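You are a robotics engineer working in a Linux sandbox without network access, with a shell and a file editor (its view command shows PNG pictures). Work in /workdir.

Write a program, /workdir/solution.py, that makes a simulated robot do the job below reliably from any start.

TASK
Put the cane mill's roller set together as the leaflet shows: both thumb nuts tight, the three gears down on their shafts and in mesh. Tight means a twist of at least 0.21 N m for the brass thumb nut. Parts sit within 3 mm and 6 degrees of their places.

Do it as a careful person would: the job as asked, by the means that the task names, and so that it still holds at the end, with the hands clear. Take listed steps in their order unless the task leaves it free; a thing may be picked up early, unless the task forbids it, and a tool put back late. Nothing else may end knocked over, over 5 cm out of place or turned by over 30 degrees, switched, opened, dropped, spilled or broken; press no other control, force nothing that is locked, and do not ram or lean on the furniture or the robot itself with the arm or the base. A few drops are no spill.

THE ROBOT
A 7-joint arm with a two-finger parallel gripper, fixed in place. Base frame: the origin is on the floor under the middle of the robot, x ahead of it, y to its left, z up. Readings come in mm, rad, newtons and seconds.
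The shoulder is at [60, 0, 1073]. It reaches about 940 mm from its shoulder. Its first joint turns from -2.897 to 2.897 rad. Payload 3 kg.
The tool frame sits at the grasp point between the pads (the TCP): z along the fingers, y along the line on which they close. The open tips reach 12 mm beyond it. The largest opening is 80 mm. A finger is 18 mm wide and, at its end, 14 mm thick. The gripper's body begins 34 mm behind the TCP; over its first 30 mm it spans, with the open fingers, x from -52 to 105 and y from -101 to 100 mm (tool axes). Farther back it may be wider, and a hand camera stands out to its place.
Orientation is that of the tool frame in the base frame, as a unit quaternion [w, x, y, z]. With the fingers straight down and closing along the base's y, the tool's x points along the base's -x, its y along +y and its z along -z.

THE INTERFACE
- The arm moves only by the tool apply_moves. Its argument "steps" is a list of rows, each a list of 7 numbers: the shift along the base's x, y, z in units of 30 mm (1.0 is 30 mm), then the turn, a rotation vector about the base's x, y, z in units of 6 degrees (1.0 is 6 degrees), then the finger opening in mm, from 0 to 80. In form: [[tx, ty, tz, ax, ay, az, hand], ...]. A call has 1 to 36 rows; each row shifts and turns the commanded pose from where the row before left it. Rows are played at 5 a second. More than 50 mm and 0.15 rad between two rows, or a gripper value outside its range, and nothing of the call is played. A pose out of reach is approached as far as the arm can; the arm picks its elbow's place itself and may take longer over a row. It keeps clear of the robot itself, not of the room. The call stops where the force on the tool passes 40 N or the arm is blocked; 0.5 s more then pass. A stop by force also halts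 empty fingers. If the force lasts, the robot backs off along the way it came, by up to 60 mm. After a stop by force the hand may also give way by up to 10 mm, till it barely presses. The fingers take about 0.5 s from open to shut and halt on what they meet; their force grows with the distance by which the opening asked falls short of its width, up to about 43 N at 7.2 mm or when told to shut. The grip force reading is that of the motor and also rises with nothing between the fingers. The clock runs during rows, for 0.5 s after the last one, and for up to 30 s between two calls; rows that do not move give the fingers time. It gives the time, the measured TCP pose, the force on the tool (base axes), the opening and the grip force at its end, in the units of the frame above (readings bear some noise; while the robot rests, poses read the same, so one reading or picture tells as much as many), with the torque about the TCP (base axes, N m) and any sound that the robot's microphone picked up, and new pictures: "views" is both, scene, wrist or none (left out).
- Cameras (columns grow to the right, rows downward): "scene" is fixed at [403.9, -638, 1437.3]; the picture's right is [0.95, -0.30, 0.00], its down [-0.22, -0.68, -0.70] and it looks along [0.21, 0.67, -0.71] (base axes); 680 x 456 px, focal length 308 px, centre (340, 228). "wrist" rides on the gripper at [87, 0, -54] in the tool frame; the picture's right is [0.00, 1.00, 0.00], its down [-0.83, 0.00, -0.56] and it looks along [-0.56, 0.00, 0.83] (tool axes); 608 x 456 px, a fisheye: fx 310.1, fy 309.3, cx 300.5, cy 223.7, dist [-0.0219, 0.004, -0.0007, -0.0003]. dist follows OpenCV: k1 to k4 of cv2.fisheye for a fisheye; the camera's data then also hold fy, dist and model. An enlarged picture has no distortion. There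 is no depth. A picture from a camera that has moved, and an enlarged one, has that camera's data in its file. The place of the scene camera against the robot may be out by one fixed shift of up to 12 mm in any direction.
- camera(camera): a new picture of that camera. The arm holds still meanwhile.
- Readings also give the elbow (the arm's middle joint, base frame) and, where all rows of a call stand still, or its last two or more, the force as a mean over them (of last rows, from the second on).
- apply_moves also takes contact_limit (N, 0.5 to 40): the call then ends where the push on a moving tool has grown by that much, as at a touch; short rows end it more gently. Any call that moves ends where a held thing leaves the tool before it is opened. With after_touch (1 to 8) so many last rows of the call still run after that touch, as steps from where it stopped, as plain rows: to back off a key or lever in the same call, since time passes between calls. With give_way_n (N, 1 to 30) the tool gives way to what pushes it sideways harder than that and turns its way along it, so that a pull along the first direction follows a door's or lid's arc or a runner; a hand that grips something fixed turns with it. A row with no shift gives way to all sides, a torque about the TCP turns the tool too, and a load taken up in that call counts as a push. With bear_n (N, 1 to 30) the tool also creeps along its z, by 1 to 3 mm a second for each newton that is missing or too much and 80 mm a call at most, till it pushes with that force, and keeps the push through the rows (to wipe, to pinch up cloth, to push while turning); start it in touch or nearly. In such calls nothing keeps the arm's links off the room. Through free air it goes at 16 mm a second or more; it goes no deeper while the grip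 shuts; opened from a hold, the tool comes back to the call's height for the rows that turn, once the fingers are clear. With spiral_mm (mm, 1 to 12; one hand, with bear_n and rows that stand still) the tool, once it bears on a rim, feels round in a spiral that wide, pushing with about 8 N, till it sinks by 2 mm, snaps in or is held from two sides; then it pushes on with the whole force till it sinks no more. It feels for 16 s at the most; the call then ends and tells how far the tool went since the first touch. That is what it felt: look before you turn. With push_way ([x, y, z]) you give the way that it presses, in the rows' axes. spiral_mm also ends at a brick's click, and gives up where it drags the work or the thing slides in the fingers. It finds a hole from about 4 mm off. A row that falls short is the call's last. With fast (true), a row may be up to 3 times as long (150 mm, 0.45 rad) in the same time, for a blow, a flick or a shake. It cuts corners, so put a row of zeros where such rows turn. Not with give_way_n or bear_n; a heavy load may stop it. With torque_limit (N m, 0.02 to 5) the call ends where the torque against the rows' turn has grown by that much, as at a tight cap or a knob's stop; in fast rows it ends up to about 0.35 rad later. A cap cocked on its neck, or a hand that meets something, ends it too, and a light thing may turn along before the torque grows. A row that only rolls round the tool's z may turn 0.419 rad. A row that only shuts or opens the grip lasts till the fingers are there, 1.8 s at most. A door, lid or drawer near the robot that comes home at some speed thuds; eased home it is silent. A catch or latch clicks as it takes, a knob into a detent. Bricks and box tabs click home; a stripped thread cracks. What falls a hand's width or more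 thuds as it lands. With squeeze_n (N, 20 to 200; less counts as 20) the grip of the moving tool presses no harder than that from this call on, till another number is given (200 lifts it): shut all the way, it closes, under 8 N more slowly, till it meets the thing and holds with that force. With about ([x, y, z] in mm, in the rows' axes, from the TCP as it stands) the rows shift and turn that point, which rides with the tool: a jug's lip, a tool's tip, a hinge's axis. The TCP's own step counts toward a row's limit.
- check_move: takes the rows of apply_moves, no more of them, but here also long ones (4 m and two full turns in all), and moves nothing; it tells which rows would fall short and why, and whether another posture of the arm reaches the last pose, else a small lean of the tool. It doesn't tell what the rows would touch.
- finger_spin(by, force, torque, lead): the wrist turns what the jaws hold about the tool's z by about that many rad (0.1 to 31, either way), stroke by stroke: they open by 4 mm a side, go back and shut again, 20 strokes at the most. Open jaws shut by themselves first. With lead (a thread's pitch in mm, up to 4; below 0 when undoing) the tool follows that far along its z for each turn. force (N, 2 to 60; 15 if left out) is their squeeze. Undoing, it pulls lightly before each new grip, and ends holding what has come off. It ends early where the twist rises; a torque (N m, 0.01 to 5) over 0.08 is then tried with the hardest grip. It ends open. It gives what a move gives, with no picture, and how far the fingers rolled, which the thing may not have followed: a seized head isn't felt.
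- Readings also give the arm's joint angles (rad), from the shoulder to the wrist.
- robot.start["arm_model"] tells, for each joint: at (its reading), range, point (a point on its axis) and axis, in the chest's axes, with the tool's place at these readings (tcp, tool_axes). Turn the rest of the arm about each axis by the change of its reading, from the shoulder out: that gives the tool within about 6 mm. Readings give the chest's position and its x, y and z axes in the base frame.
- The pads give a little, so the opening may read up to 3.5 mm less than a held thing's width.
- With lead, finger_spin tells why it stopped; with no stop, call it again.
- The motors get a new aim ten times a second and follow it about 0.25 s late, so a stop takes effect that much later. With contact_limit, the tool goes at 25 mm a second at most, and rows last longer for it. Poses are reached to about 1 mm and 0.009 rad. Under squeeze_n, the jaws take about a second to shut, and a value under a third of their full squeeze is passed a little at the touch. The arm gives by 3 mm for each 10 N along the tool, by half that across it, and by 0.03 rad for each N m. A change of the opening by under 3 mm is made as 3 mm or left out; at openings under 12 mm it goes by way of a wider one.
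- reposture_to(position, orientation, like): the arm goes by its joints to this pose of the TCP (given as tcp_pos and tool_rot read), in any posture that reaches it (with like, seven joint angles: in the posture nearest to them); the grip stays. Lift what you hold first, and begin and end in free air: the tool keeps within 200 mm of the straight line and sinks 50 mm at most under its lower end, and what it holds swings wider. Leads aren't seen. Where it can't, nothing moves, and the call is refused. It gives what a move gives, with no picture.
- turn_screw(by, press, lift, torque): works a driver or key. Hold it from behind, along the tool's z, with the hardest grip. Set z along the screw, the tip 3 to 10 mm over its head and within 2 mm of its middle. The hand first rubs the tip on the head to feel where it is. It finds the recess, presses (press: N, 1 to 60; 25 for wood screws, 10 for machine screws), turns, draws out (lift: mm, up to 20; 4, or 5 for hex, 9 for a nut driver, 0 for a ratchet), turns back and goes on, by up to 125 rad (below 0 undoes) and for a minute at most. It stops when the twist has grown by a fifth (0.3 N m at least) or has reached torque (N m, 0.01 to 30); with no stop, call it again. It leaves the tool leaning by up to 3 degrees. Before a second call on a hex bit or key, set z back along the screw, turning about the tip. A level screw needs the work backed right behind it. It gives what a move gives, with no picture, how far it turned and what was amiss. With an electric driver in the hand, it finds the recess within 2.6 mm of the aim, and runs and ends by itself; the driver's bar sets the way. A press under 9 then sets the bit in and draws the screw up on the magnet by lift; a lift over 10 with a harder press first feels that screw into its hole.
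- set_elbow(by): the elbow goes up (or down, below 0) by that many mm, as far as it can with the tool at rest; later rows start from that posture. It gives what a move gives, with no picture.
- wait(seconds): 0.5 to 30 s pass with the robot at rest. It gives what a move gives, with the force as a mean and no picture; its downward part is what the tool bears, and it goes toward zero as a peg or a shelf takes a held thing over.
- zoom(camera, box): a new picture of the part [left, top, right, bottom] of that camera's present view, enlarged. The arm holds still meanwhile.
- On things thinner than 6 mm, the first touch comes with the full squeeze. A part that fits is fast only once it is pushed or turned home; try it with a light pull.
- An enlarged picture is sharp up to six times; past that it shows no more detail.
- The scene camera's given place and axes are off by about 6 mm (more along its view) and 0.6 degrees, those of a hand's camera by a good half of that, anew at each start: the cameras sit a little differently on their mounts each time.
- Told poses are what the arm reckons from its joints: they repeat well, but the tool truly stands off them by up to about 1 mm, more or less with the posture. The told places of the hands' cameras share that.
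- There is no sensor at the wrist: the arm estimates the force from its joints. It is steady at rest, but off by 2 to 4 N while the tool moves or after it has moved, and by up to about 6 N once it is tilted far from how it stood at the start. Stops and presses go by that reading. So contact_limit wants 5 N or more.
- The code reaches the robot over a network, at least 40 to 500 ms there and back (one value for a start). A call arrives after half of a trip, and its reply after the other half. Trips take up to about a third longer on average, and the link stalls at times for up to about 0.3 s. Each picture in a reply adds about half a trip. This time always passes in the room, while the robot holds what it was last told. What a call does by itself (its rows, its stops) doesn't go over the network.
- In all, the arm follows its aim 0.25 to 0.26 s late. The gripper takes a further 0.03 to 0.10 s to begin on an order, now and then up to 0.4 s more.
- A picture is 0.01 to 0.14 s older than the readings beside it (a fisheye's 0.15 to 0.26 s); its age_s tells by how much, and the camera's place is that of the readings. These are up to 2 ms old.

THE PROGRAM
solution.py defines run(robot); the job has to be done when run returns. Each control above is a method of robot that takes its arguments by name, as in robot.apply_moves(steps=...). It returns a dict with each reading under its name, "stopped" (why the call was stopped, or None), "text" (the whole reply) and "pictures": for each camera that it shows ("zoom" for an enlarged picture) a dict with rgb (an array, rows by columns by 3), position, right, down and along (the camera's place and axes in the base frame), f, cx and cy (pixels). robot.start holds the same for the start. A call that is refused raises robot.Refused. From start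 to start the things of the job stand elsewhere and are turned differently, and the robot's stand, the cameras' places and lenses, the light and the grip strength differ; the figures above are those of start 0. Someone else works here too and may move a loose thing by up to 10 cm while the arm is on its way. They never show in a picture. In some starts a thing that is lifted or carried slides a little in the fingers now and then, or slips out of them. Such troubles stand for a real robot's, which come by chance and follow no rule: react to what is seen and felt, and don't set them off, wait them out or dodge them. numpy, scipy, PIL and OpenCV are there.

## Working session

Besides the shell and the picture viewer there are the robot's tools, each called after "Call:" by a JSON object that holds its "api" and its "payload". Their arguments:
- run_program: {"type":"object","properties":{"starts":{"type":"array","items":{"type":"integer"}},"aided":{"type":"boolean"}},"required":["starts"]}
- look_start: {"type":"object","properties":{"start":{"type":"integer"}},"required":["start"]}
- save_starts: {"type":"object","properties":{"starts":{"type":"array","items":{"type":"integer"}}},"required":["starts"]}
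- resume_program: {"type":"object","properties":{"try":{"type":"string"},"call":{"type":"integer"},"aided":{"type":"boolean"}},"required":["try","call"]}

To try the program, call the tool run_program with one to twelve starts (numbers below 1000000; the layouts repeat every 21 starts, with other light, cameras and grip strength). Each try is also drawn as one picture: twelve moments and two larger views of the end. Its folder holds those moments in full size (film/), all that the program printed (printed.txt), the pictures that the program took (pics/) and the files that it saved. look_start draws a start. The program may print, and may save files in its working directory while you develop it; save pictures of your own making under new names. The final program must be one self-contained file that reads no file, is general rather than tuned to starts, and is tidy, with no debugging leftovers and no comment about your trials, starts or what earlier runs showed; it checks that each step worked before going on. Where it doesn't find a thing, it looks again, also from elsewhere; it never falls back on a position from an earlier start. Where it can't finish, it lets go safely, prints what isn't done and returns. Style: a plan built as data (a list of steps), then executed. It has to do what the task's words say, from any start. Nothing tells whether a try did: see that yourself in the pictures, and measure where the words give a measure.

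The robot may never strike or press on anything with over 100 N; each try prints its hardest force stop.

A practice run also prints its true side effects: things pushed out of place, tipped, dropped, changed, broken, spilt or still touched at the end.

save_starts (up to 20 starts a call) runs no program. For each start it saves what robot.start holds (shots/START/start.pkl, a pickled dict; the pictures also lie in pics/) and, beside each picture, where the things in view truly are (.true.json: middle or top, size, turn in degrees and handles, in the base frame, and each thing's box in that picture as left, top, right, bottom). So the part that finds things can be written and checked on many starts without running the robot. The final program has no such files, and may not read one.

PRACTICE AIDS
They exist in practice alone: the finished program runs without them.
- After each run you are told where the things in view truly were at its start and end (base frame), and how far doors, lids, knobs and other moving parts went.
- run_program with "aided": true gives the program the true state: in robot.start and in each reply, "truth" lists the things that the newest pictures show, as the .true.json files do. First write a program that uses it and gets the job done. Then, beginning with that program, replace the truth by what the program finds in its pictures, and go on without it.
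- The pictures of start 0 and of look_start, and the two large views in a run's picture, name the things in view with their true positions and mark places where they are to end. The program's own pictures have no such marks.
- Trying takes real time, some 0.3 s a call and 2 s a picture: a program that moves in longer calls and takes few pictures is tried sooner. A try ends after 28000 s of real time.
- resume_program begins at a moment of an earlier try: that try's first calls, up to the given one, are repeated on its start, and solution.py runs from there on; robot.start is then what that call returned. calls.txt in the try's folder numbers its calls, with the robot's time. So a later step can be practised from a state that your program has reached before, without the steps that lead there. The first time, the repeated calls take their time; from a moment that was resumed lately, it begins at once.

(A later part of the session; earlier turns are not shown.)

```bash
cd /workdir && cat src/40_find.py src/50_arm.py
```

```text
# ---------------------------------------------------------------- finding things on the table

def spots_with(colour, views, spots, height):
    """The spots that have the colour at that height in at least half of the views which show them."""
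    hits, count = np.zeros(len(spots)), np.zeros(len(spots))
    points = spots + height * UP
    for view in views:
        shown = np.flatnonzero(view.shows(points))
        column, row = view.project(points[shown]).astype(int).T
        hits[shown] += view.paint(colour)[row, column]
        count[shown] += 1
    return spots[(hits > 0) & (2 * hits >= count)]


def views_of(views, point, count=3):
    """The views that show a point best."""
    column = point + np.outer((0, 40), UP)
    for border in (70, 30, 4):
        chosen = [view for view in views if view.shows(column, border=border).all()]
        if len(chosen) >= min(2, count):
            break
    return sorted(chosen, key=lambda view: -view.scale(point))[:count]


def hunt(shape, rests, views, spots, step, count, blockers=(), eyes=3):
    """The likeliest poses of a shape that lies in one of the `rests` on one of the spots."""
    scores, choices = np.full(len(spots), -1.0), np.zeros(len(spots), int)
    _, tiles = np.unique(np.floor(spots[:, :2] / (24 * step)), axis=0, return_inverse=True)
    for tile in np.unique(tiles):
        inside = np.flatnonzero(tiles.ravel() == tile)
        middle = spots[inside].mean(0)
        seen = views_of(views, middle, eyes)
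        if seen:
            table = scan(shape, seen, [shifted(rest, middle) for rest in rests], spots[inside] - middle, step, blockers)
            scores[inside], choices[inside] = table.max(0), table.argmax(0)
    found = []
    while len(found) < count and scores.size and scores.max() > 0:
        best = scores.argmax()
        found.append((shifted(rests[choices[best]], spots[best]), scores[best]))
        scores[np.linalg.norm(spots - spots[best], axis=1) < max(20, 4 * step)] = -1
    return found


def all_round(count, start=np.eye(4), period=2 * np.pi):
    return [spun(angle) @ start for angle in np.arange(count) * period / count]


def spots_near(middle, reach, step):
    grid = square_grid(reach, step)
    return grid[np.linalg.norm(grid, axis=1) <= reach] + middle


def frame_in(views, spots):
    guesses = hunt(FRAME, all_round(72), views, spots_with('green', views, spots, BASE_TOP), 5, 3)
    matches = [locate(FRAME, guess @ turned, views_of(views, guess[:3, 3], 1), 25, 0.1, ANY_LEVEL, heights=(-12, 0, 12))
               for guess, _ in guesses for turned in (np.eye(4), spun(np.pi))]
    return max((match for match in matches if match.share > 0.62 and match.count > 150),
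               key=lambda match: match.share, default=None)


def fit_mount(frame, views, of_fingers):
    """Adjusts the camera's mount till the views agree on the frame and on the fingertips."""
    mount, points = views[0].mount, FRAME.points[::9]
    marks = [view.project(carry(locate(FRAME, frame, [view], 20, 0.05, ANY_LEVEL).pose, points)) for view in views]

    def misses(values):
        mount[:] = values[4:]
        placed = carry(flat(*values[:4]), points)
        return np.concatenate([(view.project(placed) - mark).ravel() / view.scale(values[:3])
                               for view, mark in zip(views, marks)] + [mount / (4, 4, 4, 0.006, 0.006, 0.006)])

    values = least_squares(misses, np.r_[frame[:3, 3], heading(frame[:3, 0]), mount], loss='soft_l1').x
    depths = span(7, 0.5)
    scores = sum(scan(view.fingers, [view], [view.tool], np.outer(depths, view.tool[:3, 2]), 0.8) for view in of_fingers)
    depth = depths[scores.argmax()]
    mount[:] = values[4:] - np.r_[depth * HAND_CAMERA[2, :3], 0, 0, 0]
    frame = shifted(flat(*values[:4]), depth * UP)
    for reach in (2.5, 1):
        match = fit(FRAME, frame, views, ANY_LEVEL, reach, of_fingers=of_fingers)
        frame = match.pose
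    return match


Rest = namedtuple('Rest', 'poses step colour freedom rock about_face', defaults=(UPRIGHT, 0, None))


def rests_of(shape):
    """The ways in which a part may rest on the table or in a tray."""
    if shape is PLATE:
        return [Rest(all_round(60, pose((0, 0, 12))), 8, 'green', (20, 20, 8, 0.08, 0.08, 0.5), 8 * DEG, spun(np.pi))]
    if shape in GEARS:
        return [Rest(all_round(4, pose((0, 0, 3)), 2 * np.pi / shape.teeth), 2.5, 'dark')]
    if shape in ROLLERS:
        lying = [pose((0, 0, shape.radius + 6)) @ spun(lean * DEG, EY) @ pose(-shape.middle) for lean in (88, 103)]
        end_for_end = pose((0, 0, JOURNAL + BARREL_TOP)) @ spun(np.pi, EY)
        return [Rest([pose((0, 0, 2))], 3.5, None),
                Rest(all_round(30, lying[0]) + all_round(30, lying[1]), 4, None, FREE, 12 * DEG, end_for_end)]
    return [Rest([pose((0, 0, 3))], 2, 'brass')]


def merit(shape, match, views, blockers):
    """How well a fitted pose explains the pictures, from 0 to 1."""
    if match.count < 0.3 * len(shape.points):
        return 0.0
    steps = (1, 2.5) if shape.grain else (1,)
    scores = [scan(shape, views, [match.pose], np.zeros((1, 3)), step, blockers)[0, 0] for step in steps]
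    return float(match.share + np.mean(scores)) / 2


def sightings(shape, rest, views, spots, count, blockers):
    """The fitted poses of a shape's likeliest places, each with its merit."""
    if rest.colour:
        spots = spots_with(rest.colour, views, spots, carry(rest.poses[0], shape.middle)[2])
    found = []
    for guess, _ in hunt(shape, rest.poses, views, spots, rest.step, count, blockers, 1 if rest.freedom is FREE else 3):
        seen = views_of(views, carry(guess, shape.middle))
        for start in [guess] + ([guess @ rest.about_face] if rest.rock else []):
            match = locate(shape, start, seen, rest.step * (3.5 if rest.rock else 2), 0.1 if shape is PLATE else np.pi,
                           rest.freedom, blockers, rock=rest.rock)
            found.append((merit(shape, match, seen, blockers), shape, match.pose))
    return found


def overlap(one, other):
    """Whether two (shape, pose) things would fill the same space."""
    return any((shape.gap(carry(inverse(where) @ there, inside.cloud)) < 1).mean() > 0.15
               for (shape, where), (inside, there) in ((one, other), (other, one)))


# ---------------------------------------------------------------- the arm

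DOWN = np.diag([-1.0, 1.0, -1.0])
TWIST_RANGE = (-108 * DEG, 198 * DEG)
ARM_LENGTH, FULL_LENGTH, WRIST_BEHIND, WRIST_ASIDE = 714.0, 719.5, 207.0, 88.0


def upright_tool(place, yaw):
    return pose(place, turn(yaw * UP) @ DOWN)


def viewpoint(point, distance, yaw, pitch=0.0):
    """The tool's pose that has a point in the middle of the camera's free view."""
    tool = upright_tool((0, 0, 0), yaw) @ spun(pitch, EY)
    return shifted(tool, point - carry(tool @ HAND_CAMERA, distance * unit(np.array([0, -0.12, 1]))))


class Arm:
    """Moves the tool by poses and takes pictures with the hand camera."""

    def __init__(self, robot):
        self.robot = robot
        self.shoulder = np.add(robot.start['chest position'], robot.start['arm_model']['point'][1])
        self.lens = robot.start['pictures']['wrist']
        self.mount = np.zeros(6)
        self.read(robot.start)
        self.aim, self.hand = self.tool, min(self.opening, 80.0)

    def read(self, reply):
        w, *xyz = reply['tool_rot']
        self.tool = pose(reply['tcp_pos'], Rotation.from_quat([*xyz, w]).as_matrix())
        self.opening, self.force = reply['opening'], np.array(reply['contact_force'])
        self.reply, self.moved = reply, True
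        return reply

    def bearing(self, place):
        return heading(place - self.shoulder)

    def distance(self, place):
        return float(np.linalg.norm((place - self.shoulder)[:2]))

    def attitude(self, tool):
        """The tool's yaw, counted as the wrist has to wind up for it, and its lean in its own axes."""
        lean = swing(-UP, tool[:3, 2])
        bearing = self.bearing(tool[:3, 3] - 150 * tool[:3, 2])
        middle = bearing + np.mean(TWIST_RANGE)
        yaw = middle + wrap(heading(-lean.T @ tool[:3, 0]) - middle)
        return yaw, turn(-yaw * UP) @ turn_of(lean), yaw - bearing

    def stretch(self, tool):
        """How far from the shoulder the wrist has to be for a pose."""
        along = tool[:3, 2]
        back = tool[:3, 3] - WRIST_BEHIND * along - self.shoulder
        return float(np.linalg.norm(back - WRIST_ASIDE * unit(back - (back @ along) * along)))

    def drawn_in(self, tool, distance=np.inf):
        """The pose moved toward the robot till it is in easy reach and within the distance."""
        while self.stretch(tool) > ARM_LENGTH - 6 or self.distance(tool[:3, 3]) > distance:
            tool = shifted(tool, -3 * level(self.bearing(tool[:3, 3])))
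        return tool

    def station(self, bearing, distance, height):
        return upright_tool((*(self.shoulder + distance * level(bearing))[:2], height), bearing)

    def between(self, start, end, stride=45.0, turning=0.135):
        """Poses on the way from start (left out) to end, along an arc round the robot."""
        first, last = (np.r_[self.bearing(tool[:3, 3]), self.distance(tool[:3, 3]), tool[2, 3], np.hstack(
            self.attitude(tool)[:2])] for tool in (start, end))
        change = last - first
        length = np.linalg.norm(change[:3] * (max(first[1], last[1]), 1, 1))
        count = int(max(1, np.ceil(length / stride), np.ceil(np.linalg.norm(change[3:]) / turning)))
        return [pose((*(self.shoulder + distance * level(bearing))[:2], height), turn(yaw * UP) @ turn(lean) @ DOWN)
                for bearing, distance, height, yaw, *lean in np.linspace(first, last, count + 1)[1:]]

    def rows(self, poses):
        return [[*map(float, (b[:3, 3] - a[:3, 3]) / 30), *map(float, turn_of(b[:3, :3] @ a[:3, :3].T) / (6 * DEG)),
                 float(self.hand)] for a, b in zip([self.aim, *poses], poses)]

    def play(self, poses, **options):
        """Runs through the poses; gives the reason if it was stopped."""
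        for first in range(0, len(poses), 36):
            batch = poses[first:first + 36]
            stopped = self.read(self.robot.apply_moves(steps=self.rows(batch), **options))['stopped']
            self.aim = batch[-1]
            if stopped or 'bear_n' in options or 'give_way_n' in options:
                self.aim = self.tool
            if stopped:
                return stopped
        return None

    def go(self, *targets, stride=45.0, opening=None, **options):
        if opening is not None:
            self.hand = float(np.clip(opening, 0, 80))
        poses = [self.aim]
        for target in targets:
            if not np.allclose(poses[-1], target, atol=1e-6):
                poses += self.between(poses[-1], target, stride)
        return self.play(poses[1:] or poses, **options)

    def miss(self, target):
        return (float(np.linalg.norm(target[:3, 3] - self.tool[:3, 3])),
                float(np.linalg.norm(turn_of(target[:3, :3] @ self.tool[:3, :3].T))))

    def reach(self, *targets, **options):
        """A move through free air that has to arrive."""
        for _ in range(3):
            stopped = self.go(*targets, **options)
            if stopped:
                raise Trouble(f'the arm was stopped: {stopped}')
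            shift, angle = self.miss(targets[-1])
            if shift < 1.2 and angle < 0.6 * DEG:
                self.aim = shifted(self.aim, 0.3 * (self.tool - self.aim)[:3, 3])
                return
            self.aim, targets = self.tool, targets[-1:]
        if shift > 3 or angle > 2 * DEG:
            raise Trouble('the arm fell short of a pose')

    def set_opening(self, opening, **options):
        self.hand = float(np.clip(opening, 0, 80))
        return self.play([self.aim], **options)

    def roll(self, target, angle):
        """A quick move to a nearby pose that lies that far round the tool's own axis."""
        start, count = self.aim, int(abs(angle) / 0.38) + 1
        stopped = self.play([shifted(start @ spun(share * angle), share * (target - start)[:3, 3])
                             for share in np.arange(1, count + 1) / count])
        if stopped:
            raise Trouble(f'the wrist was stopped: {stopped}')

    def wait(self, seconds):
        self.read(self.robot.wait(seconds=seconds))
        self.moved = False

    def look(self, point, half):
        """An enlarged picture of what lies within `half` mm of a point."""
        lens = self.lens
        local = carry(inverse(self.tool @ HAND_CAMERA), point)
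        angle = np.arctan2(np.linalg.norm(local[:2]), local[2])
        size = np.clip(1.1 * half * lens['f'] / np.linalg.norm(local), 45, 200)
        middle = unit(local[:2]) * angle * (1 + lens['dist'][0] * angle ** 2) * lens['f'] + (lens['cx'], lens['cy'])
        middle = np.clip(middle, size, np.array(lens['rgb'].shape[1::-1]) - size)
        return self.zoom([*(middle - size), *(middle + size)])

    def zoom(self, box):
        """A picture is older than the readings beside it, so the arm first comes to rest."""
        if self.moved:
            self.wait(0.5)
        picture = self.robot.zoom(camera='wrist', box=[int(edge) for edge in box])['pictures']['zoom']
        camera = np.array([picture[k] for k in ('right', 'down', 'along')]).T
        axes = turn(turn_of(camera @ HAND_CAMERA[:3, :3].T))
        place = (self.tool[:3, 3] + picture['position'] - axes @ HAND_CAMERA[:3, 3]) / 2
        return View(picture, self.mount, pose(place, axes), self.opening)
```

```bash
cd /workdir && cat src/60_scene.py src/70_grips.py
```

```text
# ---------------------------------------------------------------- what stands on the table

SURVEY_BOX = (130, 0, 470, 340)
SURVEY_STEP = 20 * DEG
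SURVEYS = (((440, 370, 20 * DEG), (690, 320, 18 * DEG)), ((400, 260, 13 * DEG), (600, 230, 11 * DEG), (770, 230, 9 * DEG)))
TRAVEL_HEIGHT = 165.0
TABLE_DROPS = (330, 300, 360, 270, 390)
STOCK = {LARGE_ROLLER: 1, SMALL_ROLLER: 2, PLATE: 1, NUT: 2, BUSH: 3, LARGE_GEAR: 1, SMALL_GEAR: 2}
SEARCHES = (((PLATE,), 0), (ROLLERS, 0), ((BUSH, NUT), 0), (GEARS, 0), (ROLLERS, 1))


class Part:
    def __init__(self, shape, where):
        self.shape, self.pose = shape, where

    @property
    def middle(self):
        return carry(self.pose, self.shape.middle)

    @property
    def lying(self):
        return tilt(self.pose) > 45 * DEG


class Scene:
    """Everything that the hand camera has shown, and the free space between."""

    def __init__(self, arm):
        self.arm = arm
        self.level = self.frame = self.leaflet = self.corner = None
        self.wall = -np.inf
        self.trays, self.loose, self.fitted, self.held = [], [], [], None

    def find_frame(self):
        """Looks along the table from above till the frame shows; gives the views taken round it."""
        arm, views = self.arm, {}
        first, height = arm.bearing(arm.tool[:3, 3]), arm.shoulder[2] + 40
        arm.reach(pose((*arm.tool[:2, 3], max(height, arm.tool[2, 3])), arm.tool[:3, :3]))

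        def views_from(numbers):
            for number in numbers:
                if number not in views and abs(first + number * SURVEY_STEP) < 2.3:
                    arm.reach(arm.station(first + number * SURVEY_STEP, 420, height))
                    views[number] = arm.zoom(SURVEY_BOX)
            return [views[number] for number in numbers if number in views]

        for drop, middle in itertools.product(TABLE_DROPS, (0, -2, 2, -4, 4, -6, 6)):
            seen = views_from((middle - 1, middle, middle + 1))
            match = frame_in(seen, spots_near(arm.shoulder - drop * UP, 1000, 5))
            if match:
                self.frame, self.level = match.pose, match.pose[2, 3]
                middle = round((arm.bearing(match.pose[:3, 3]) - first) / SURVEY_STEP)
                return views_from(range(middle + 2, middle - 3, -1))
        raise Trouble('the frame was not found')

    def calibrate(self):
        """Finds how the camera sits on the hand, from the fingertips and from views all round the frame."""
        arm, middle = self.arm, carry(self.frame, (0, 0, 50))
        bearing, near, of_fingers = arm.bearing(middle), [], []
        for twist, pitch, distance in ((0, -15, 330), (-85, 0, 270), (0, 20, 280), (85, 0, 270), (165, 0, 290)):
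            tool = arm.drawn_in(viewpoint(middle, distance, bearing + twist * DEG, pitch * DEG))
            if self.room(tool, 40) > 25:
                self.travel(tool, opening=40)
                near.append(arm.look(middle, 120))
                if len(of_fingers) < 4:
                    of_fingers.append(arm.look(carry(arm.tool, (9, 0, 2)), 32))
                    of_fingers[-1].hand = []
        match = fit_mount(self.frame, near, of_fingers)
        if match.share > 0.6:
            self.frame, self.level = levelled(match.pose), match.pose[2, 3]
        return match

    def facing(self, half, step):
        """Turns of a thing whose y leads roughly away from the robot."""
        return [spun(self.arm.bearing(self.frame[:3, 3]) - np.pi / 2 + angle) for angle in span(half, step)]

    def find_corner(self, views):
        """Finds the table's edges and the wall beside it."""
        starts = [shifted(turned, self.frame[:3, 3]) @ pose((-600, -250, 0)) for turned in self.facing(0.7, 2 * DEG)]
        guess, score = best_of(CORNER, views, starts, square_grid(260, 10), 10)
        if score > 0.3:
            self.corner = locate(CORNER, guess, views, 15, 0.04).pose
            floor = [shifted(self.corner, -self.level * UP) @ pose((x, 0, 0)) for x in range(0, -300, -5)]
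            strip = np.outer(np.linspace(-300, -100, 9), EY)
            red = [painted(views, carry(where, strip), 'red') > 0.5 for where in floor]
            self.wall = -5.0 * np.argmax(red) + 15

    def find_leaflet(self, views):
        """Finds the leaflet; as long as it does not show, it is taken to stand right behind the frame."""
        square = self.facing(0, 1)[0] if self.corner is None else self.corner
        self.leaflet = pose(self.frame[:3, 3], square[:3, :3]) @ pose((0, 135, 0))
        spots = spots_near(carry(self.leaflet, (0, 70, 0)), 260, 8)
        for guess, score in hunt(LEAFLET, self.facing(0.7, 2 * DEG), views, spots, 8, 1):
            if score > 0.4:
                self.leaflet = locate(LEAFLET, guess, views, 10, 0.04).pose

    def find_trays(self, views):
        self.trays, things = [], self.things()
        for shape, contents in zip(TRAYS, ((*ROLLERS, NUT), (*GEARS, BUSH, PLATE))):
            places = [part.middle for part in self.loose if part.shape in contents]
            spots = self.spots(np.mean(places, axis=0), 190, 6, ()) if places else np.zeros((0, 3))
            guesses = hunt(shape, self.facing(0.7, 2.5 * DEG), views, spots, 6, 4, things, eyes=2)
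            matches = [locate(shape, guess, views_of(views, guess[:3, 3]), 8, 0.05, blockers=things) for guess, _ in guesses]
            best = max(matches, key=lambda match: match.share, default=None)
            if best and best.share > 0.45:
                self.trays.append((shape, best.pose))

    def spots(self, middle, reach, step, things):
        """Spots on the table round a place that are within reach and free of the things."""
        spots = spots_near(np.r_[middle[:2], self.level], reach, step)
        distance = np.linalg.norm((spots - self.arm.shoulder)[:, :2], axis=1)
        spots = spots[(distance > 280) & (distance < 1000)]
        if self.corner is not None:
            spots = spots[(carry(inverse(self.corner), spots)[:, :2] > 0).all(1)]
        for shape, where in things:
            spots = spots[shape.gap(carry(inverse(where), spots + 10 * UP)) > 4]
        return spots

    def missing(self, shape):
        known = [part.shape for part in self.loose] + [other for other, _ in self.fitted + self.in_hand(np.eye(4))]
        return STOCK[shape] - known.count(shape)

    def take_stock(self, views, middle, reach):
        """Adds the parts that show round a place and are not known yet."""
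        for kind, way in SEARCHES:
            if all(self.missing(shape) <= 0 for shape in kind):
                continue
            things, found = self.things(), []
            for shape in kind:
                rest = rests_of(shape)[way]
                if way == 0 or self.missing(shape) > 0:
                    spots = self.spots(middle, reach, rest.step, things)
                    found += sightings(shape, rest, views, spots, max(self.missing(shape), 0) + 3, things)
            for worth, shape, where in sorted(found, key=lambda sighting: -sighting[0]):
                alone = not any(overlap((shape, where), thing) for thing in self.things())
                if alone and worth > (0.4 if self.missing(shape) > 0 else 0.6):
                    self.loose.append(Part(shape, where))

    def survey(self, distance, height, step):
        """Views from a row of stations above the table."""
        arm, views = self.arm, []
        bearings = arm.bearing(self.frame[:3, 3]) + span(40 * DEG, step)
        for bearing in bearings[::-1 if arm.bearing(arm.aim[:3, 3]) > bearings.mean() else 1]:
            tool = arm.drawn_in(arm.station(bearing, distance, self.level + height))
            if self.room(tool, 80) > 25:
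                self.travel(tool, opening=80)
                views.append(arm.zoom(SURVEY_BOX))
        return views

    def look_round(self, place, distance=300, half=190):
        """Views of a place from three sides."""
        arm, views = self.arm, []
        middle = np.r_[place[:2], self.level + 20]
        for twist in (0, -50 * DEG, 60 * DEG):
            tool = arm.drawn_in(viewpoint(middle, distance, arm.bearing(middle) + twist, 8 * DEG))
            while self.room(tool, 80) < 25 and arm.distance(tool[:3, 3]) > 400:
                tool = arm.drawn_in(shifted(tool, 10 * UP), arm.distance(tool[:3, 3]) - 15)
            self.travel(tool, opening=None if self.held else 80)
            views.append(arm.look(middle, half))
        return views

    def search(self, shape, near=None):
        """Looks for a kind of part, first round a place and then all over the table, till one more is known."""
        known = self.missing(shape)
        if near is not None:
            self.take_stock(self.look_round(near), near, 200)
        for stations in SURVEYS:
            if self.missing(shape) < known:
                return
            self.take_stock([view for station in stations for view in self.survey(*station)], self.frame[:3, 3], 750)

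    def landmark(self):
        """The index in the assembly of the part that shows best where the frame stands."""
        return max(k for k, (shape, _) in enumerate(self.assembly()) if shape in (FRAME, PLATE))

    def outlook(self, tool, mark):
        """How well the frame, and a marked spot over it, would show from a pose."""
        camera, (shape, where) = tool @ HAND_CAMERA, self.assembly()[self.landmark()]
        eye, shares = camera[:3, 3], []
        in_the_way = self.in_hand(tool) + [(PALM, tool), (finger_shape(30.0), tool)]
        for points in [shape.edges(where, eye)[0]] + ([] if mark is None else [mark + square_grid(12, 6)]):
            shown = unit(points - eye) @ camera[:3, 2] > np.cos(33 * DEG)
            for other, there in in_the_way:
                shown &= ~other.hides(carry(inverse(there), points), carry(inverse(there), eye), 8.0)
            shares.append(shown.mean())
        return np.prod(np.square(shares)) / np.linalg.norm(where[:3, 3] - eye)

    def follow_frame(self, tool, mark=None):
        """Measures again where the frame stands, from a good outlook near a pose of the tool."""
        arm = self.arm
        low = min(carry(where, shape.cloud)[:, 2].min() for shape, where in self.in_hand(tool) + [(finger_shape(30.0), tool)])
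        lifts = self.level + TRAVEL_HEIGHT - low + np.array([0, 35, 70])
        poses = [arm.drawn_in(shifted(tool, aside + lift * UP)) for aside in square_grid(105, 35) for lift in lifts]
        poses.sort(key=lambda where: -self.outlook(where, mark) / (1 + apart(where, tool) / 300))
        self.travel(next((where for where in poses if self.room(where, 30) > 15), poses[0]))
        index = self.landmark()
        shape, where = self.assembly()[index]
        views = [arm.look(carry(where, shape.middle), 125)]
        for within, yaw in ((8, 0.04), (40, 0.2), (130, 0.6)):
            others = self.assembly()[:index] + self.assembly()[index + 1:] if within < 10 else []
            match = locate(shape, where, views, within, yaw, blockers=others + self.in_hand(arm.tool))
            if match.share > 0.55 and match.count > 40:
                moved = match.pose @ inverse(where) @ self.frame
                self.frame = flat(*moved[:2, 3], self.level, heading(moved[:3, 0]))
                return
        raise Trouble('the frame is not where it stood')

    # What is where

    def assembly(self):
        return [(FRAME, self.frame)] + [(shape, self.frame @ where) for shape, where in self.fitted]

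    def things(self, but=None):
        loose = [(part.shape, part.pose) for part in self.loose if part is not but]
        return [(LEAFLET, self.leaflet)] + self.assembly() + loose

    def in_hand(self, tool):
        return [(self.held.shape, tool @ self.held.pose)] if self.held else []

    def support(self, place):
        """The height of the table or tray at a place."""
        in_tray = any(TRAY_BOTTOM.gap(carry(inverse(where), [(*place[:2], self.level)]))[0] < 2 for _, where in self.trays)
        return self.level + TRAY_FLOOR * in_tray

    def gaps(self, points, but=None):
        """The least distances of the points from the table, the wall and each known thing near them."""
        gaps = [points[:, 2].min() - self.level]
        if self.corner is not None:
            gaps.append(carry(inverse(self.corner), points)[:, 0].min() - self.wall)
        for shape, where in self.things(but) + self.trays + [(TRAY_BOTTOM, where) for _, where in self.trays]:
            near = points[np.linalg.norm(points - carry(where, shape.middle), axis=1) < shape.size + 50]
            if len(near):
                gaps.append(shape.gap(carry(inverse(where), near)).min())
        return np.array(gaps)

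    def hand_gaps(self, tool, opening):
        """The gaps round the fingers, and round the hand less a margin."""
        return np.r_[self.gaps(carry(tool, finger_skin(round(opening)))), self.gaps(carry(tool, HAND_SKIN)) - 2]

    def room(self, tool, opening):
        """How much room the hand and what it holds have in a pose."""
        load = [self.gaps(carry(where, shape.cloud)).min() for shape, where in self.in_hand(tool)]
        return min([self.hand_gaps(tool, opening).min(), *load])

    def travel(self, target, opening=None):
        """Goes to a pose: straight if it is near and the way is clear, else up, across and down."""
        arm = self.arm
        body = np.vstack([HAND_SKIN[::3], finger_skin(80)[::3], finger_skin(20)[::3],
                          *(carry(where, shape.cloud) for shape, where in self.in_hand(np.eye(4)))])

        def raised(tool):
            return shifted(tool, max(0, self.level + TRAVEL_HEIGHT - carry(tool, body)[:, 2].min()) * UP)

        def margin(way):
            poses = [step for a, b in zip(way, way[1:]) for step in arm.between(a, b, 25, 0.2)]
            if max(map(arm.stretch, poses)) > max(ARM_LENGTH, arm.stretch(way[0]), arm.stretch(way[-1])) + 1:
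                return -np.inf
            return min(self.gaps(carry(tool, body)).min() for tool in poses)

        ways = [[arm.aim, target]] if apart(arm.aim, target) < 90 and margin([arm.aim, target]) > 12 else []
        start, end = arm.drawn_in(raised(arm.aim)), arm.drawn_in(raised(target))
        for limit in (np.inf, 650, 560, 470):
            across = arm.between(arm.drawn_in(start, limit), arm.drawn_in(end, limit))
            ways.append([start, arm.drawn_in(start, limit), *map(raised, across), end])
        best = next((way for way in ways if way[0] is arm.aim or margin(way) > 15), None) or max(ways, key=margin)
        arm.reach(*best, target, opening=opening)


# ---------------------------------------------------------------- choosing grips

PAD_MIDDLE, PAD_HALF = 3.0, 9.0
MOST_LEAN, REGRIP_COST = 52 * DEG, 8.0
# The tool's pose in the part's axes, the part's width between the pads and across their whole face,
# and whether the part can be fitted in that grip.
Grip = namedtuple('Grip', 'tool width girth lasting')
# Where a part is taken: the width there, and how near to its foot the fingers may come.
HANDLES = {LARGE_ROLLER: (14, 85), SMALL_ROLLER: (14, 85), PLATE: (10, 8), NUT: (30, 4), BUSH: (32, 7.8),
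           LARGE_GEAR: (24, 13.5), SMALL_GEAR: (24, 13.5)}


def grip_at(place, yaw, *turns):
    return functools.reduce(np.matmul, turns, upright_tool(place, yaw)) @ pose((0, 0, -PAD_MIDDLE))


@functools.cache
def grips_of(shape, lying):
    width, floor = HANDLES[shape]
    at = (0, TAB_Y) if shape is PLATE else (0, 0)
    yaws = (0, np.pi) if shape is PLATE else np.arange(36) * 10 * DEG
    if not lying:
        return [Grip(grip_at((*at, floor + PAD_HALF * (np.cos(pitch) + abs(np.sin(pitch)))), yaw, spun(pitch, EY)),
                     width, width, True) for yaw in yaws for pitch in span(50 * DEG, 5 * DEG)]
    barrel = 2 * shape.radius
    places = [(floor + 11.5, 0, width)] + [(height, skew, barrel) for height in (50, 38, 26) for skew in span(0.35, 0.35)]
    return [Grip(grip_at((*at, height), yaw, spun(side * np.pi / 2, EY), spun(skew), spun(pitch, EY)), across,
                 across / np.cos(skew) + PAD_HALF * abs(np.tan(skew)), height > floor)
            for height, skew, across in places for yaw in yaws for side in (-1, 1) for pitch in span(50 * DEG, 7 * DEG)]


def lean_of(tool):
    return np.pi - tilt(tool)


def awkwardness(arm, tool):
    """What speaks against a pose of the tool, as far as the arm goes."""
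    stretch = arm.stretch(tool)
    if lean_of(tool) > MOST_LEAN or stretch > FULL_LENGTH:
        return np.inf
    twist = arm.attitude(tool)[2]
    if not TWIST_RANGE[0] <= twist <= TWIST_RANGE[1]:
        return np.inf
    return lean_of(tool) / (8 * DEG) + abs(twist - 20 * DEG) / (90 * DEG) + max(0, stretch - ARM_LENGTH + 6) ** 2 / 25


def crowding(scene, tool, opening):
    """What speaks against a pose of the hand, as far as its neighbours go."""
    gaps = scene.hand_gaps(tool, opening)
    return np.inf if gaps.min() < 0.7 else float((np.maximum(0, 6 - gaps) ** 2).sum() / 5)


def cheapest(scene, options):
    """Of (cost, tool, width, payload) options, the easiest as (cost, payload, opening); None if none will do."""
    best = (np.inf, None, None)
    costs = [cost + awkwardness(scene.arm, tool) for cost, tool, _, _ in options]
    for index in np.argsort(costs):
        if costs[index] >= best[0]:
            break
        _, tool, width, payload = options[index]
        for spare, risk in ((14, 0), (7, 1.5)):
            total = costs[index] + risk + crowding(scene, tool, width + spare)
            if total < best[0]:
                best = (total, payload, width + spare)
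    return best if best[1] is not None else None


def choose_grip(scene, parts, seat, shunned):
    """The easiest part to take as (part, grip, opening).  Grips near the shunned tool poses count as harder."""
    options = []
    for part in parts:
        for grip in grips_of(part.shape, part.lying):
            tool = part.pose @ grip.tool
            if tool[2, 2] < -np.cos(MOST_LEAN):
                cost = 3 * sum(apart(tool, other) < 25 and abs(tool[:3, 1] @ other[:3, 1]) > 0.85 for other in shunned)
                if not grip.lasting:
                    cost += REGRIP_COST + abs(grip.tool[2, 3] - 50) / 8 + (grip.girth - grip.width) / 2
                if part.shape is PLATE:
                    cost += min(awkwardness(scene.arm, seat @ grip.tool), REGRIP_COST)
                options.append((cost, tool, grip.girth, (part, grip)))
    best = cheapest(scene, options)
    if best is None:
        raise Trouble(f'there is no way to take the {parts[0].shape.name}')
    return (*best[1], best[2])


def choose_goal(scene, goals, width):
    """Of (cost, pose) goals for the part in hand, the easiest as (pose, opening); None if none will do."""
    back = inverse(scene.held.pose)
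    best = cheapest(scene, [(cost, shifted(goal @ back, 2 * UP), width, goal) for cost, goal in goals])
    return best and best[1:]


def clear_spots(scene, size):
    """The best spots within easy reach for a thing of that size, as (cost, place)."""
    arm, spots = scene.arm, scene.spots(scene.frame[:3, 3], 560, 20, ())
    if scene.corner is not None:
        spots = spots[(carry(inverse(scene.corner), spots)[:, :2] > 70).all(1)]
    spots = spots[np.abs(np.linalg.norm((spots - arm.shoulder)[:, :2], axis=1) - 560) < 140]
    rooms = np.full(len(spots), 45.0 + size)
    for shape, where in scene.things() + scene.trays:
        rooms = np.minimum(rooms, shape.gap(carry(inverse(where), spots + 10 * UP)))
    costs = (45 + size - rooms) / 4 + np.linalg.norm((spots - arm.tool[:3, 3])[:, :2], axis=1) / 100
    return [(costs[index], np.r_[spots[index, :2], scene.support(spots[index])]) for index in np.argsort(costs)[:6]]


def bench_goals(scene, lying):
    """Ways to set the part in hand down, as (cost, pose) goals."""
    held, rests = scene.held, [(0, np.eye(4))]
    if lying:
        upward = heading(-held.pose[2, :3])
        rests = [(abs(slope) / (3 * DEG), spun(np.pi / 2 + slope, EY) @ spun(np.pi - upward) @ pose(-held.shape.middle))
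                 for slope in span(20 * DEG, 5 * DEG)]
    goals = []
    for (cost, place), (extra, rest) in itertools.product(clear_spots(scene, held.shape.size), rests):
        for turned in all_round(12, rest):
            goal = shifted(turned, place - carry(rest, held.shape.cloud)[:, 2].min() * UP)
            if scene.gaps(carry(shifted(goal, 7 * UP), held.shape.cloud)).min() > 5:
                goals.append((cost + extra, goal))
    return goals
```

```bash
cd /workdir && cat src/75_hand.py x_dev.py x_log.py
```

```text
# ---------------------------------------------------------------- taking, holding and letting go

SLID, SWUNG = (0.04, 0.3, 2, 0.004, 0.001, 0.03), (3, 0.3, 2, 0.01, 0.1, 0.05)
HOVER, CLOSE_UP = 55.0, 24.0
SOFT_GRIP, FULL_GRIP = 20, 200
WOUND_UP, STROKE, NUT_OPENING = 180 * DEG, 265 * DEG, 40.0


def backed(tool, by):
    return tool @ pose((0, 0, -by))


def followed(tool, shape, before, after):
    """The tool's pose moved along with a part; the turn of a round part about its own axis is left out."""
    if shape is not PLATE:
        after = pose(after[:3, 3], swing(before[:3, 2], after[:3, 2]) @ before[:3, :3])
    return after @ inverse(before) @ tool


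def centred(shape, hold):
    """A part's pose in the tool's axes once the pads have squared it up between them."""
    line = hold @ pose((0, TAB_Y, 0)) if shape is PLATE else hold
    point = line[:3, 3] + line[:3, 2] * ((PAD_MIDDLE * UP - line[:3, 3]) @ line[:3, 2])
    if shape is PLATE:
        squared = swing(hold[:3, 1], EY * np.sign(hold[1, 1]))
    else:
        squared = swing(hold[:3, 2], unit(hold[:3, 2] * (1, 0, 1)))
    return pose(point * (1, 0, 1), squared) @ pose(-point) @ hold


class Hand:
    """Takes parts, keeps track of how they sit in the fingers, and lets them go."""

    def __init__(self, scene):
        self.scene, self.arm = scene, scene.arm
        self.grip, self.shunned = None, []

    def sight(self, part, views, within):
        """Measures a loose part again with one more view; searches for it if it is no longer there."""
        scene, shape = self.scene, part.shape
        views.append(self.arm.look(part.middle, shape.size + within + 6))
        rest, blockers = rests_of(shape)[part.lying and shape in ROLLERS], scene.things(but=part)
        match = locate(shape, part.pose, views, within, 0.15 if shape is PLATE else np.pi, rest.freedom, blockers,
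                       rock=rest.rock / 2)
        if merit(shape, match, views[-1:], blockers) < 0.42:
            scene.loose.remove(part)
            scene.search(shape, part.middle)
            raise Trouble(f'the {shape.name} was not where it had been')
        part.pose = match.pose
        sunk = scene.support(part.middle) - part.pose[2, 3]
        if abs(sunk) < 2 and tilt(part.pose) < 1 * DEG:
            part.pose = fit(shape, shifted(levelled(part.pose), sunk * UP), views, RESTING, 1.5, blockers).pose

    def approach(self, shape, seat):
        """Brings the open fingers just short of a part of that kind; gives the part and the pose to take it in."""
        scene, arm = self.scene, self.arm
        if not any(part.shape is shape for part in scene.loose):
            scene.search(shape)
        parts = [part for part in scene.loose if part.shape is shape]
        if not parts:
            raise Trouble(f'no {shape.name} was found')
        for _ in range(3):
            part, self.grip, opening = choose_grip(scene, parts, seat, self.shunned)
            parts, planned, views = [part], part.pose, []
            scene.travel(backed(planned @ self.grip.tool, HOVER), opening)
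            self.sight(part, views, 14)
            tool = followed(planned @ self.grip.tool, shape, planned, part.pose)
            if awkwardness(arm, tool) + crowding(scene, tool, opening) < np.inf:
                break
        arm.reach(backed(tool, CLOSE_UP))
        self.sight(part, views, 4)
        return part, followed(planned @ self.grip.tool, shape, planned, part.pose)

    def take(self, shape, seat):
        scene, arm = self.scene, self.arm
        part, tool = self.approach(shape, seat)
        opening = arm.hand
        arm.go(tool, stride=8, contact_limit=10)
        if arm.miss(tool)[0] < 3.5:
            arm.set_opening(0, squeeze_n=FULL_GRIP)
        if not self.gripping():
            self.shunned.append(tool)
            arm.set_opening(opening)
            arm.reach(backed(tool, HOVER))
            raise Trouble(f'the fingers did not get round the {shape.name}')
        scene.loose.remove(part)
        scene.held = Part(shape, centred(shape, inverse(arm.tool) @ part.pose))
        if part.lying and self.grip.lasting:
            self.raise_roller()
        else:
            arm.reach(shifted(arm.aim, 30 * UP), stride=10)
            self.measure()

    def gripping(self):
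        return self.arm.hand == 0 and abs(self.arm.opening - self.grip.width + 1) < 4.2

    def measure(self, sway=10 * DEG):
        """Finds how the part sits in the fingers now; gives how far its foot has moved there."""
        arm, held = self.arm, self.scene.held
        view = arm.look(carry(arm.tool, held.middle if sway < 1 else (0, 0, 30)), held.shape.size + 10 + 20 * sway)
        if not self.gripping():
            raise Trouble(f'the {held.shape.name} left the fingers')
        start, pads, closing = view.tool @ held.pose, view.tool @ pose(PAD_MIDDLE * UP), view.tool[:3, 1]
        across = unit(np.cross(closing, UP))
        axes = np.array([across, closing, np.cross(across, closing)]).T
        slid, _ = best_of(held.shape, [view], [start], np.outer(span(14, 1), axes[:, 2]), 1.5)
        swings = [pads @ spun(angle, EY) @ inverse(pads) @ start for angle in span(sway, 2.5 * DEG)]
        swung, _ = best_of(held.shape, [view], swings, square_grid(9, 1.5) @ axes[:, [0, 2, 1]].T, 1.5)
        matches = [fit(held.shape, guess, [view], freedom, 2, axes=axes) for guess, freedom in ((slid, SLID), (swung, SWUNG))]
        worths = [merit(held.shape, match, [view], ()) for match in matches]
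        if max(worths) < 0.5 and sway < 1:
            return self.measure(100 * DEG)
        if max(worths) < 0.38:
            raise Trouble(f'the {held.shape.name} could not be made out in the fingers')
        before, held.pose = held.pose, inverse(view.tool) @ matches[int(worths[1] > worths[0] + 0.07)].pose
        return float(np.linalg.norm((held.pose - before)[:3, 3]))

    def raise_roller(self):
        """Lets a roller that was lying swing down in a soft grip till it hangs in line with the fingers."""
        scene, arm = self.scene, self.arm
        arm.set_opening(0, squeeze_n=SOFT_GRIP)
        arm.reach(arm.drawn_in(shifted(arm.aim, 120 * UP)), stride=8)
        self.measure(100 * DEG)
        place = (*arm.aim[:2, 3], scene.level + TRAVEL_HEIGHT + 105)
        yaw = arm.bearing(place) + np.clip(arm.attitude(arm.aim)[2], -70 * DEG, 110 * DEG)
        start, pitch = arm.drawn_in(upright_tool(place, yaw), 620), 0.0
        scene.travel(start)
        for _ in range(5):
            arm.wait(1.0)
            self.measure(40 * DEG)
            foot = -scene.held.pose[:3, 2]
            slant = np.arctan2(foot[0], foot[2])
            if abs(slant) < 7 * DEG or abs(pitch) == MOST_LEAN:
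                break
            pitch = np.clip(pitch + slant, -MOST_LEAN, MOST_LEAN)
            arm.reach(start @ spun(pitch, EY))
        arm.set_opening(0, squeeze_n=FULL_GRIP)
        arm.reach(start)
        self.measure()

    def tool_for(self, goal, height=0.0):
        return shifted(goal @ inverse(self.scene.held.pose), height * UP)

    def lower(self, goal, height, limit=6.5, stride=2.0):
        """Lowers the part to a height over its goal or till it bears; gives the height that it has reached."""
        arm, hold = self.arm, self.scene.held.pose
        target = pose(goal[:3, 3] + height * UP - arm.tool[:3, :3] @ hold[:3, 3], arm.aim[:3, :3])
        arm.go(target, stride=stride, contact_limit=limit)
        return self.height_over(goal)

    def height_over(self, goal):
        if not self.gripping():
            raise Trouble(f'the {self.scene.held.shape.name} left the fingers')
        return (self.arm.tool @ self.scene.held.pose - goal)[2, 3]

    def wound(self, foot, twist):
        """The pose for gripping a nut with its foot at that place, with the wrist wound up so far."""
        return upright_tool(foot + (HANDLES[NUT][1] + PAD_HALF + PAD_MIDDLE) * UP, self.arm.bearing(foot) + twist)

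    def stroke(self, drop):
        """Turns the nut through the wrist's range and opens; once it is tight, the pads slip on it."""
        arm = self.arm
        arm.set_opening(0, squeeze_n=FULL_GRIP)
        if not self.gripping():
            raise Trouble('the nut is not between the fingers')
        arm.roll(shifted(arm.aim @ spun(STROKE), -drop * UP), STROKE)
        arm.set_opening(NUT_OPENING)

    def resists(self, twist):
        """Whether the nut bears that twist without turning."""
        arm, start = self.arm, self.arm.aim
        arm.set_opening(0, squeeze_n=FULL_GRIP)
        stopped = arm.play([start @ spun(k * 1.5 * DEG) for k in range(1, 9)], torque_limit=twist)
        arm.set_opening(NUT_OPENING)
        return bool(stopped) and 'torque' in stopped

    def let_go(self, opening):
        arm = self.arm
        arm.set_opening(opening)
        self.scene.held = None
        arm.reach(backed(arm.aim, HOVER), stride=15)

    def set_down(self):
        """Puts the part on a clear spot, where it can be taken in a better grip."""
        scene, shape = self.scene, self.scene.held.shape
        choice = choose_goal(scene, bench_goals(scene, not self.grip.lasting), self.grip.width)
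        if choice is None:
            raise Trouble(f'there is no place to set the {shape.name} down')
        goal, opening = choice
        scene.travel(self.tool_for(goal, 30))
        self.measure()
        self.arm.reach(self.tool_for(goal, 10))
        self.lower(goal, -3)
        scene.loose.append(Part(shape, self.arm.tool @ scene.held.pose))
        self.let_go(opening)

    def recover(self):
        """After any trouble: gets clear of the work, and looks for a part that has left the fingers."""
        scene, arm = self.scene, self.arm
        arm.wait(1.0)
        arm.aim, place = arm.tool, arm.tool[:3, 3]
        lost = scene.held if not self.gripping() else None
        if lost:
            scene.held = None
            arm.set_opening(self.grip.width + 8)
        arm.go(arm.drawn_in(shifted(arm.aim, 45 * UP)), stride=10, contact_limit=20)
        if lost:
            scene.search(lost.shape, place)


# ---- dev only
import pickle
np.set_printoptions(precision=2, suppress=True, linewidth=170)
LOG = []
_run = run
_zoom = Arm.zoom
def _logged_zoom(self, box):
    v = _zoom(self, box)
    v.index = len(LOG)
    LOG.append(dict(jpg=cv2.imencode('.jpg', v.rgb, [1, 97])[1], f=v.focal, c=v.centre + .5, tool=v.tool, opening=self.opening, mount=self.mount.copy(), fits=[], clock=self.reply['clock']))
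    return v
Arm.zoom = _logged_zoom
_fit = fit
def fit(shape, start, views, *a, **k):
    m = _fit(shape, start, views, *a, **k)
    for v in views:
        if hasattr(v, 'index'): LOG[v.index]['fits'].append((shape.name, m.pose, m.share, start))
    return m
def show(w): return '[%.2f %.2f %.2f] yaw %.1f tilt %.1f' % (*w[:3, 3], heading(w[:3, 0]) / DEG, tilt(w) / DEG)
def dump(): pickle.dump(LOG, open('log.pkl', 'wb'))
def run(robot):
    try: go(robot)
    finally: dump()
def resumed(robot):
    if 'arm_model' not in robot.start or 'wrist' not in robot.start.get('pictures',{}):
        r=robot.camera(camera='wrist'); d=dict(robot.start); d.update(r); d.setdefault('arm_model',dict(point=[0,[60,0,0]])); d.setdefault('chest position',[0,0,1073]); robot.start=d
# ---- dev logging
import time, traceback
_LINES = []
def say(*a):
    _LINES.append(' '.join(str(x) for x in a))
def dump():
    pickle.dump(LOG, open('log.pkl', 'wb')); open('log.txt', 'w').write('\n'.join(_LINES) + '\n')
def _wrap(cls, name, after=None):
    f = getattr(cls, name)
    def g(self, *a, **k):
        arm = self if isinstance(self, Arm) else self.arm
        try: r = f(self, *a, **k)
        except Trouble as e:
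            say('t%d v%d' % (arm.reply['clock'], len(LOG)), name, 'TROUBLE', e); raise
        txt = after(self, r, *a, **k) if after else ''
        if txt is not None: say('t%d v%d' % (arm.reply['clock'], len(LOG) - 1), name, txt)
        return r
    setattr(cls, name, g)
def _st(arm): return '%s F%s op%.1f g%.0f %s' % (arm.tool[:3, 3], arm.force, arm.opening, arm.reply['finger_force'], arm.reply.get('sound') or '')
def _play(self, r, poses, **k):
    if r or k or self.reply.get('sound'): return '%s %s %s' % (k, _st(self), (r or '')[:90] if 'changed by as much' not in (r or '') else 'TOUCH')
_wrap(Arm, 'play', _play)
_wrap(Arm, 'spin', lambda s, r, **k: '%s rolled %s strokes %s %s' % (_st(s), s.reply.get('fingers rolled'), s.reply.get('strokes'), r))
_merit = merit
_M = []
def merit(shape, match, views, blockers):
    r = _merit(shape, match, views, blockers); _M.append('%.2f' % r); return r
def _ms(n):
    r = ','.join(_M[-n:]); del _M[:]; return 'm' + r
_wrap(Hand, 'sight', lambda s, r, p, v, w: '%s %s %s' % (p.shape.name, show(p.pose), _ms(1)))
_wrap(Hand, 'approach', lambda s, r, *a: 'lean%.0f tw%.0f d%.0f lasting %s op%.0f' % (lean_of(r[1]) / DEG, s.arm.attitude(r[1])[2] / DEG, s.arm.stretch(r[1]), s.grip.lasting, s.arm.hand))
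_wrap(Hand, 'measure', lambda s, r, *a: '%s slant %.1f moved %.2f %s' % (s.scene.held.pose[:3, 3], np.arctan2(-s.scene.held.pose[0, 2], -s.scene.held.pose[2, 2]) / DEG, r, _ms(2)))
_wrap(Hand, 'lower', lambda s, r, g, h, *a, **k: 'to %.1f: %s' % (h, (s.arm.tool @ s.scene.held.pose - g)[:3, 3]))
_wrap(Hand, 'set_down'); _wrap(Hand, 'recover')
_wrap(Scene, 'follow_frame', lambda s, r, *a: '%s sh%.2f' % (show(s.frame), LOG[-1]['fits'][-1][2]))
_wrap(Scene, 'search', lambda s, r, sh, *a: '%s missing %d %s' % (sh.name, s.missing(sh), [show(p.pose) for p in s.loose if p.shape is sh]))
_wrap(Fitter, 'remeasure', lambda s, r, i, *a: '%s sh%.2f' % (show(s.scene.fitted[i][1]), LOG[-1]['fits'][-1][2]))
_wrap(Fitter, 'seen_on_seat', lambda s, r, st, g: '%s tilt %.1f %s' % ((r - g)[:3, 3], tilt(r) / DEG, _ms(1)))
def _state(f):
    sc = f.scene
    return dict(mount=f.arm.mount.copy(), level=sc.level, frame=sc.frame, leaflet=sc.leaflet, corner=sc.corner, wall=sc.wall, shoulder=f.arm.shoulder, trays=[(a.name, b) for a, b in sc.trays], loose=[(p.shape.name, p.pose) for p in sc.loose], fitted=[(a.name, b) for a, b in sc.fitted])
_STATES = []
_CALLS = [0]
def _done(s, r, step):
    _STATES.append((step.name, _CALLS[0], _state(s))); pickle.dump(_STATES, open('states.pkl', 'wb'))
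    return '===== %s done; call %d cpu %.0f' % (step.name, _CALLS[0], time.process_time()) + (' missing %s' % {k.name: s.scene.missing(k) for k in STOCK if s.scene.missing(k)} if step.shape is None else '')
_wrap(Fitter, 'carry_out', _done)
def go(robot):
    for n in 'apply_moves zoom wait finger_spin camera reposture_to check_move set_elbow'.split():
        def counted(f):
            def g(*a, **k):
                _CALLS[0] += 1; return f(*a, **k)
            return g
        setattr(robot, n, counted(getattr(robot, n)))
    try: _run(robot)
    except Exception:
        say(traceback.format_exc()); raise
```

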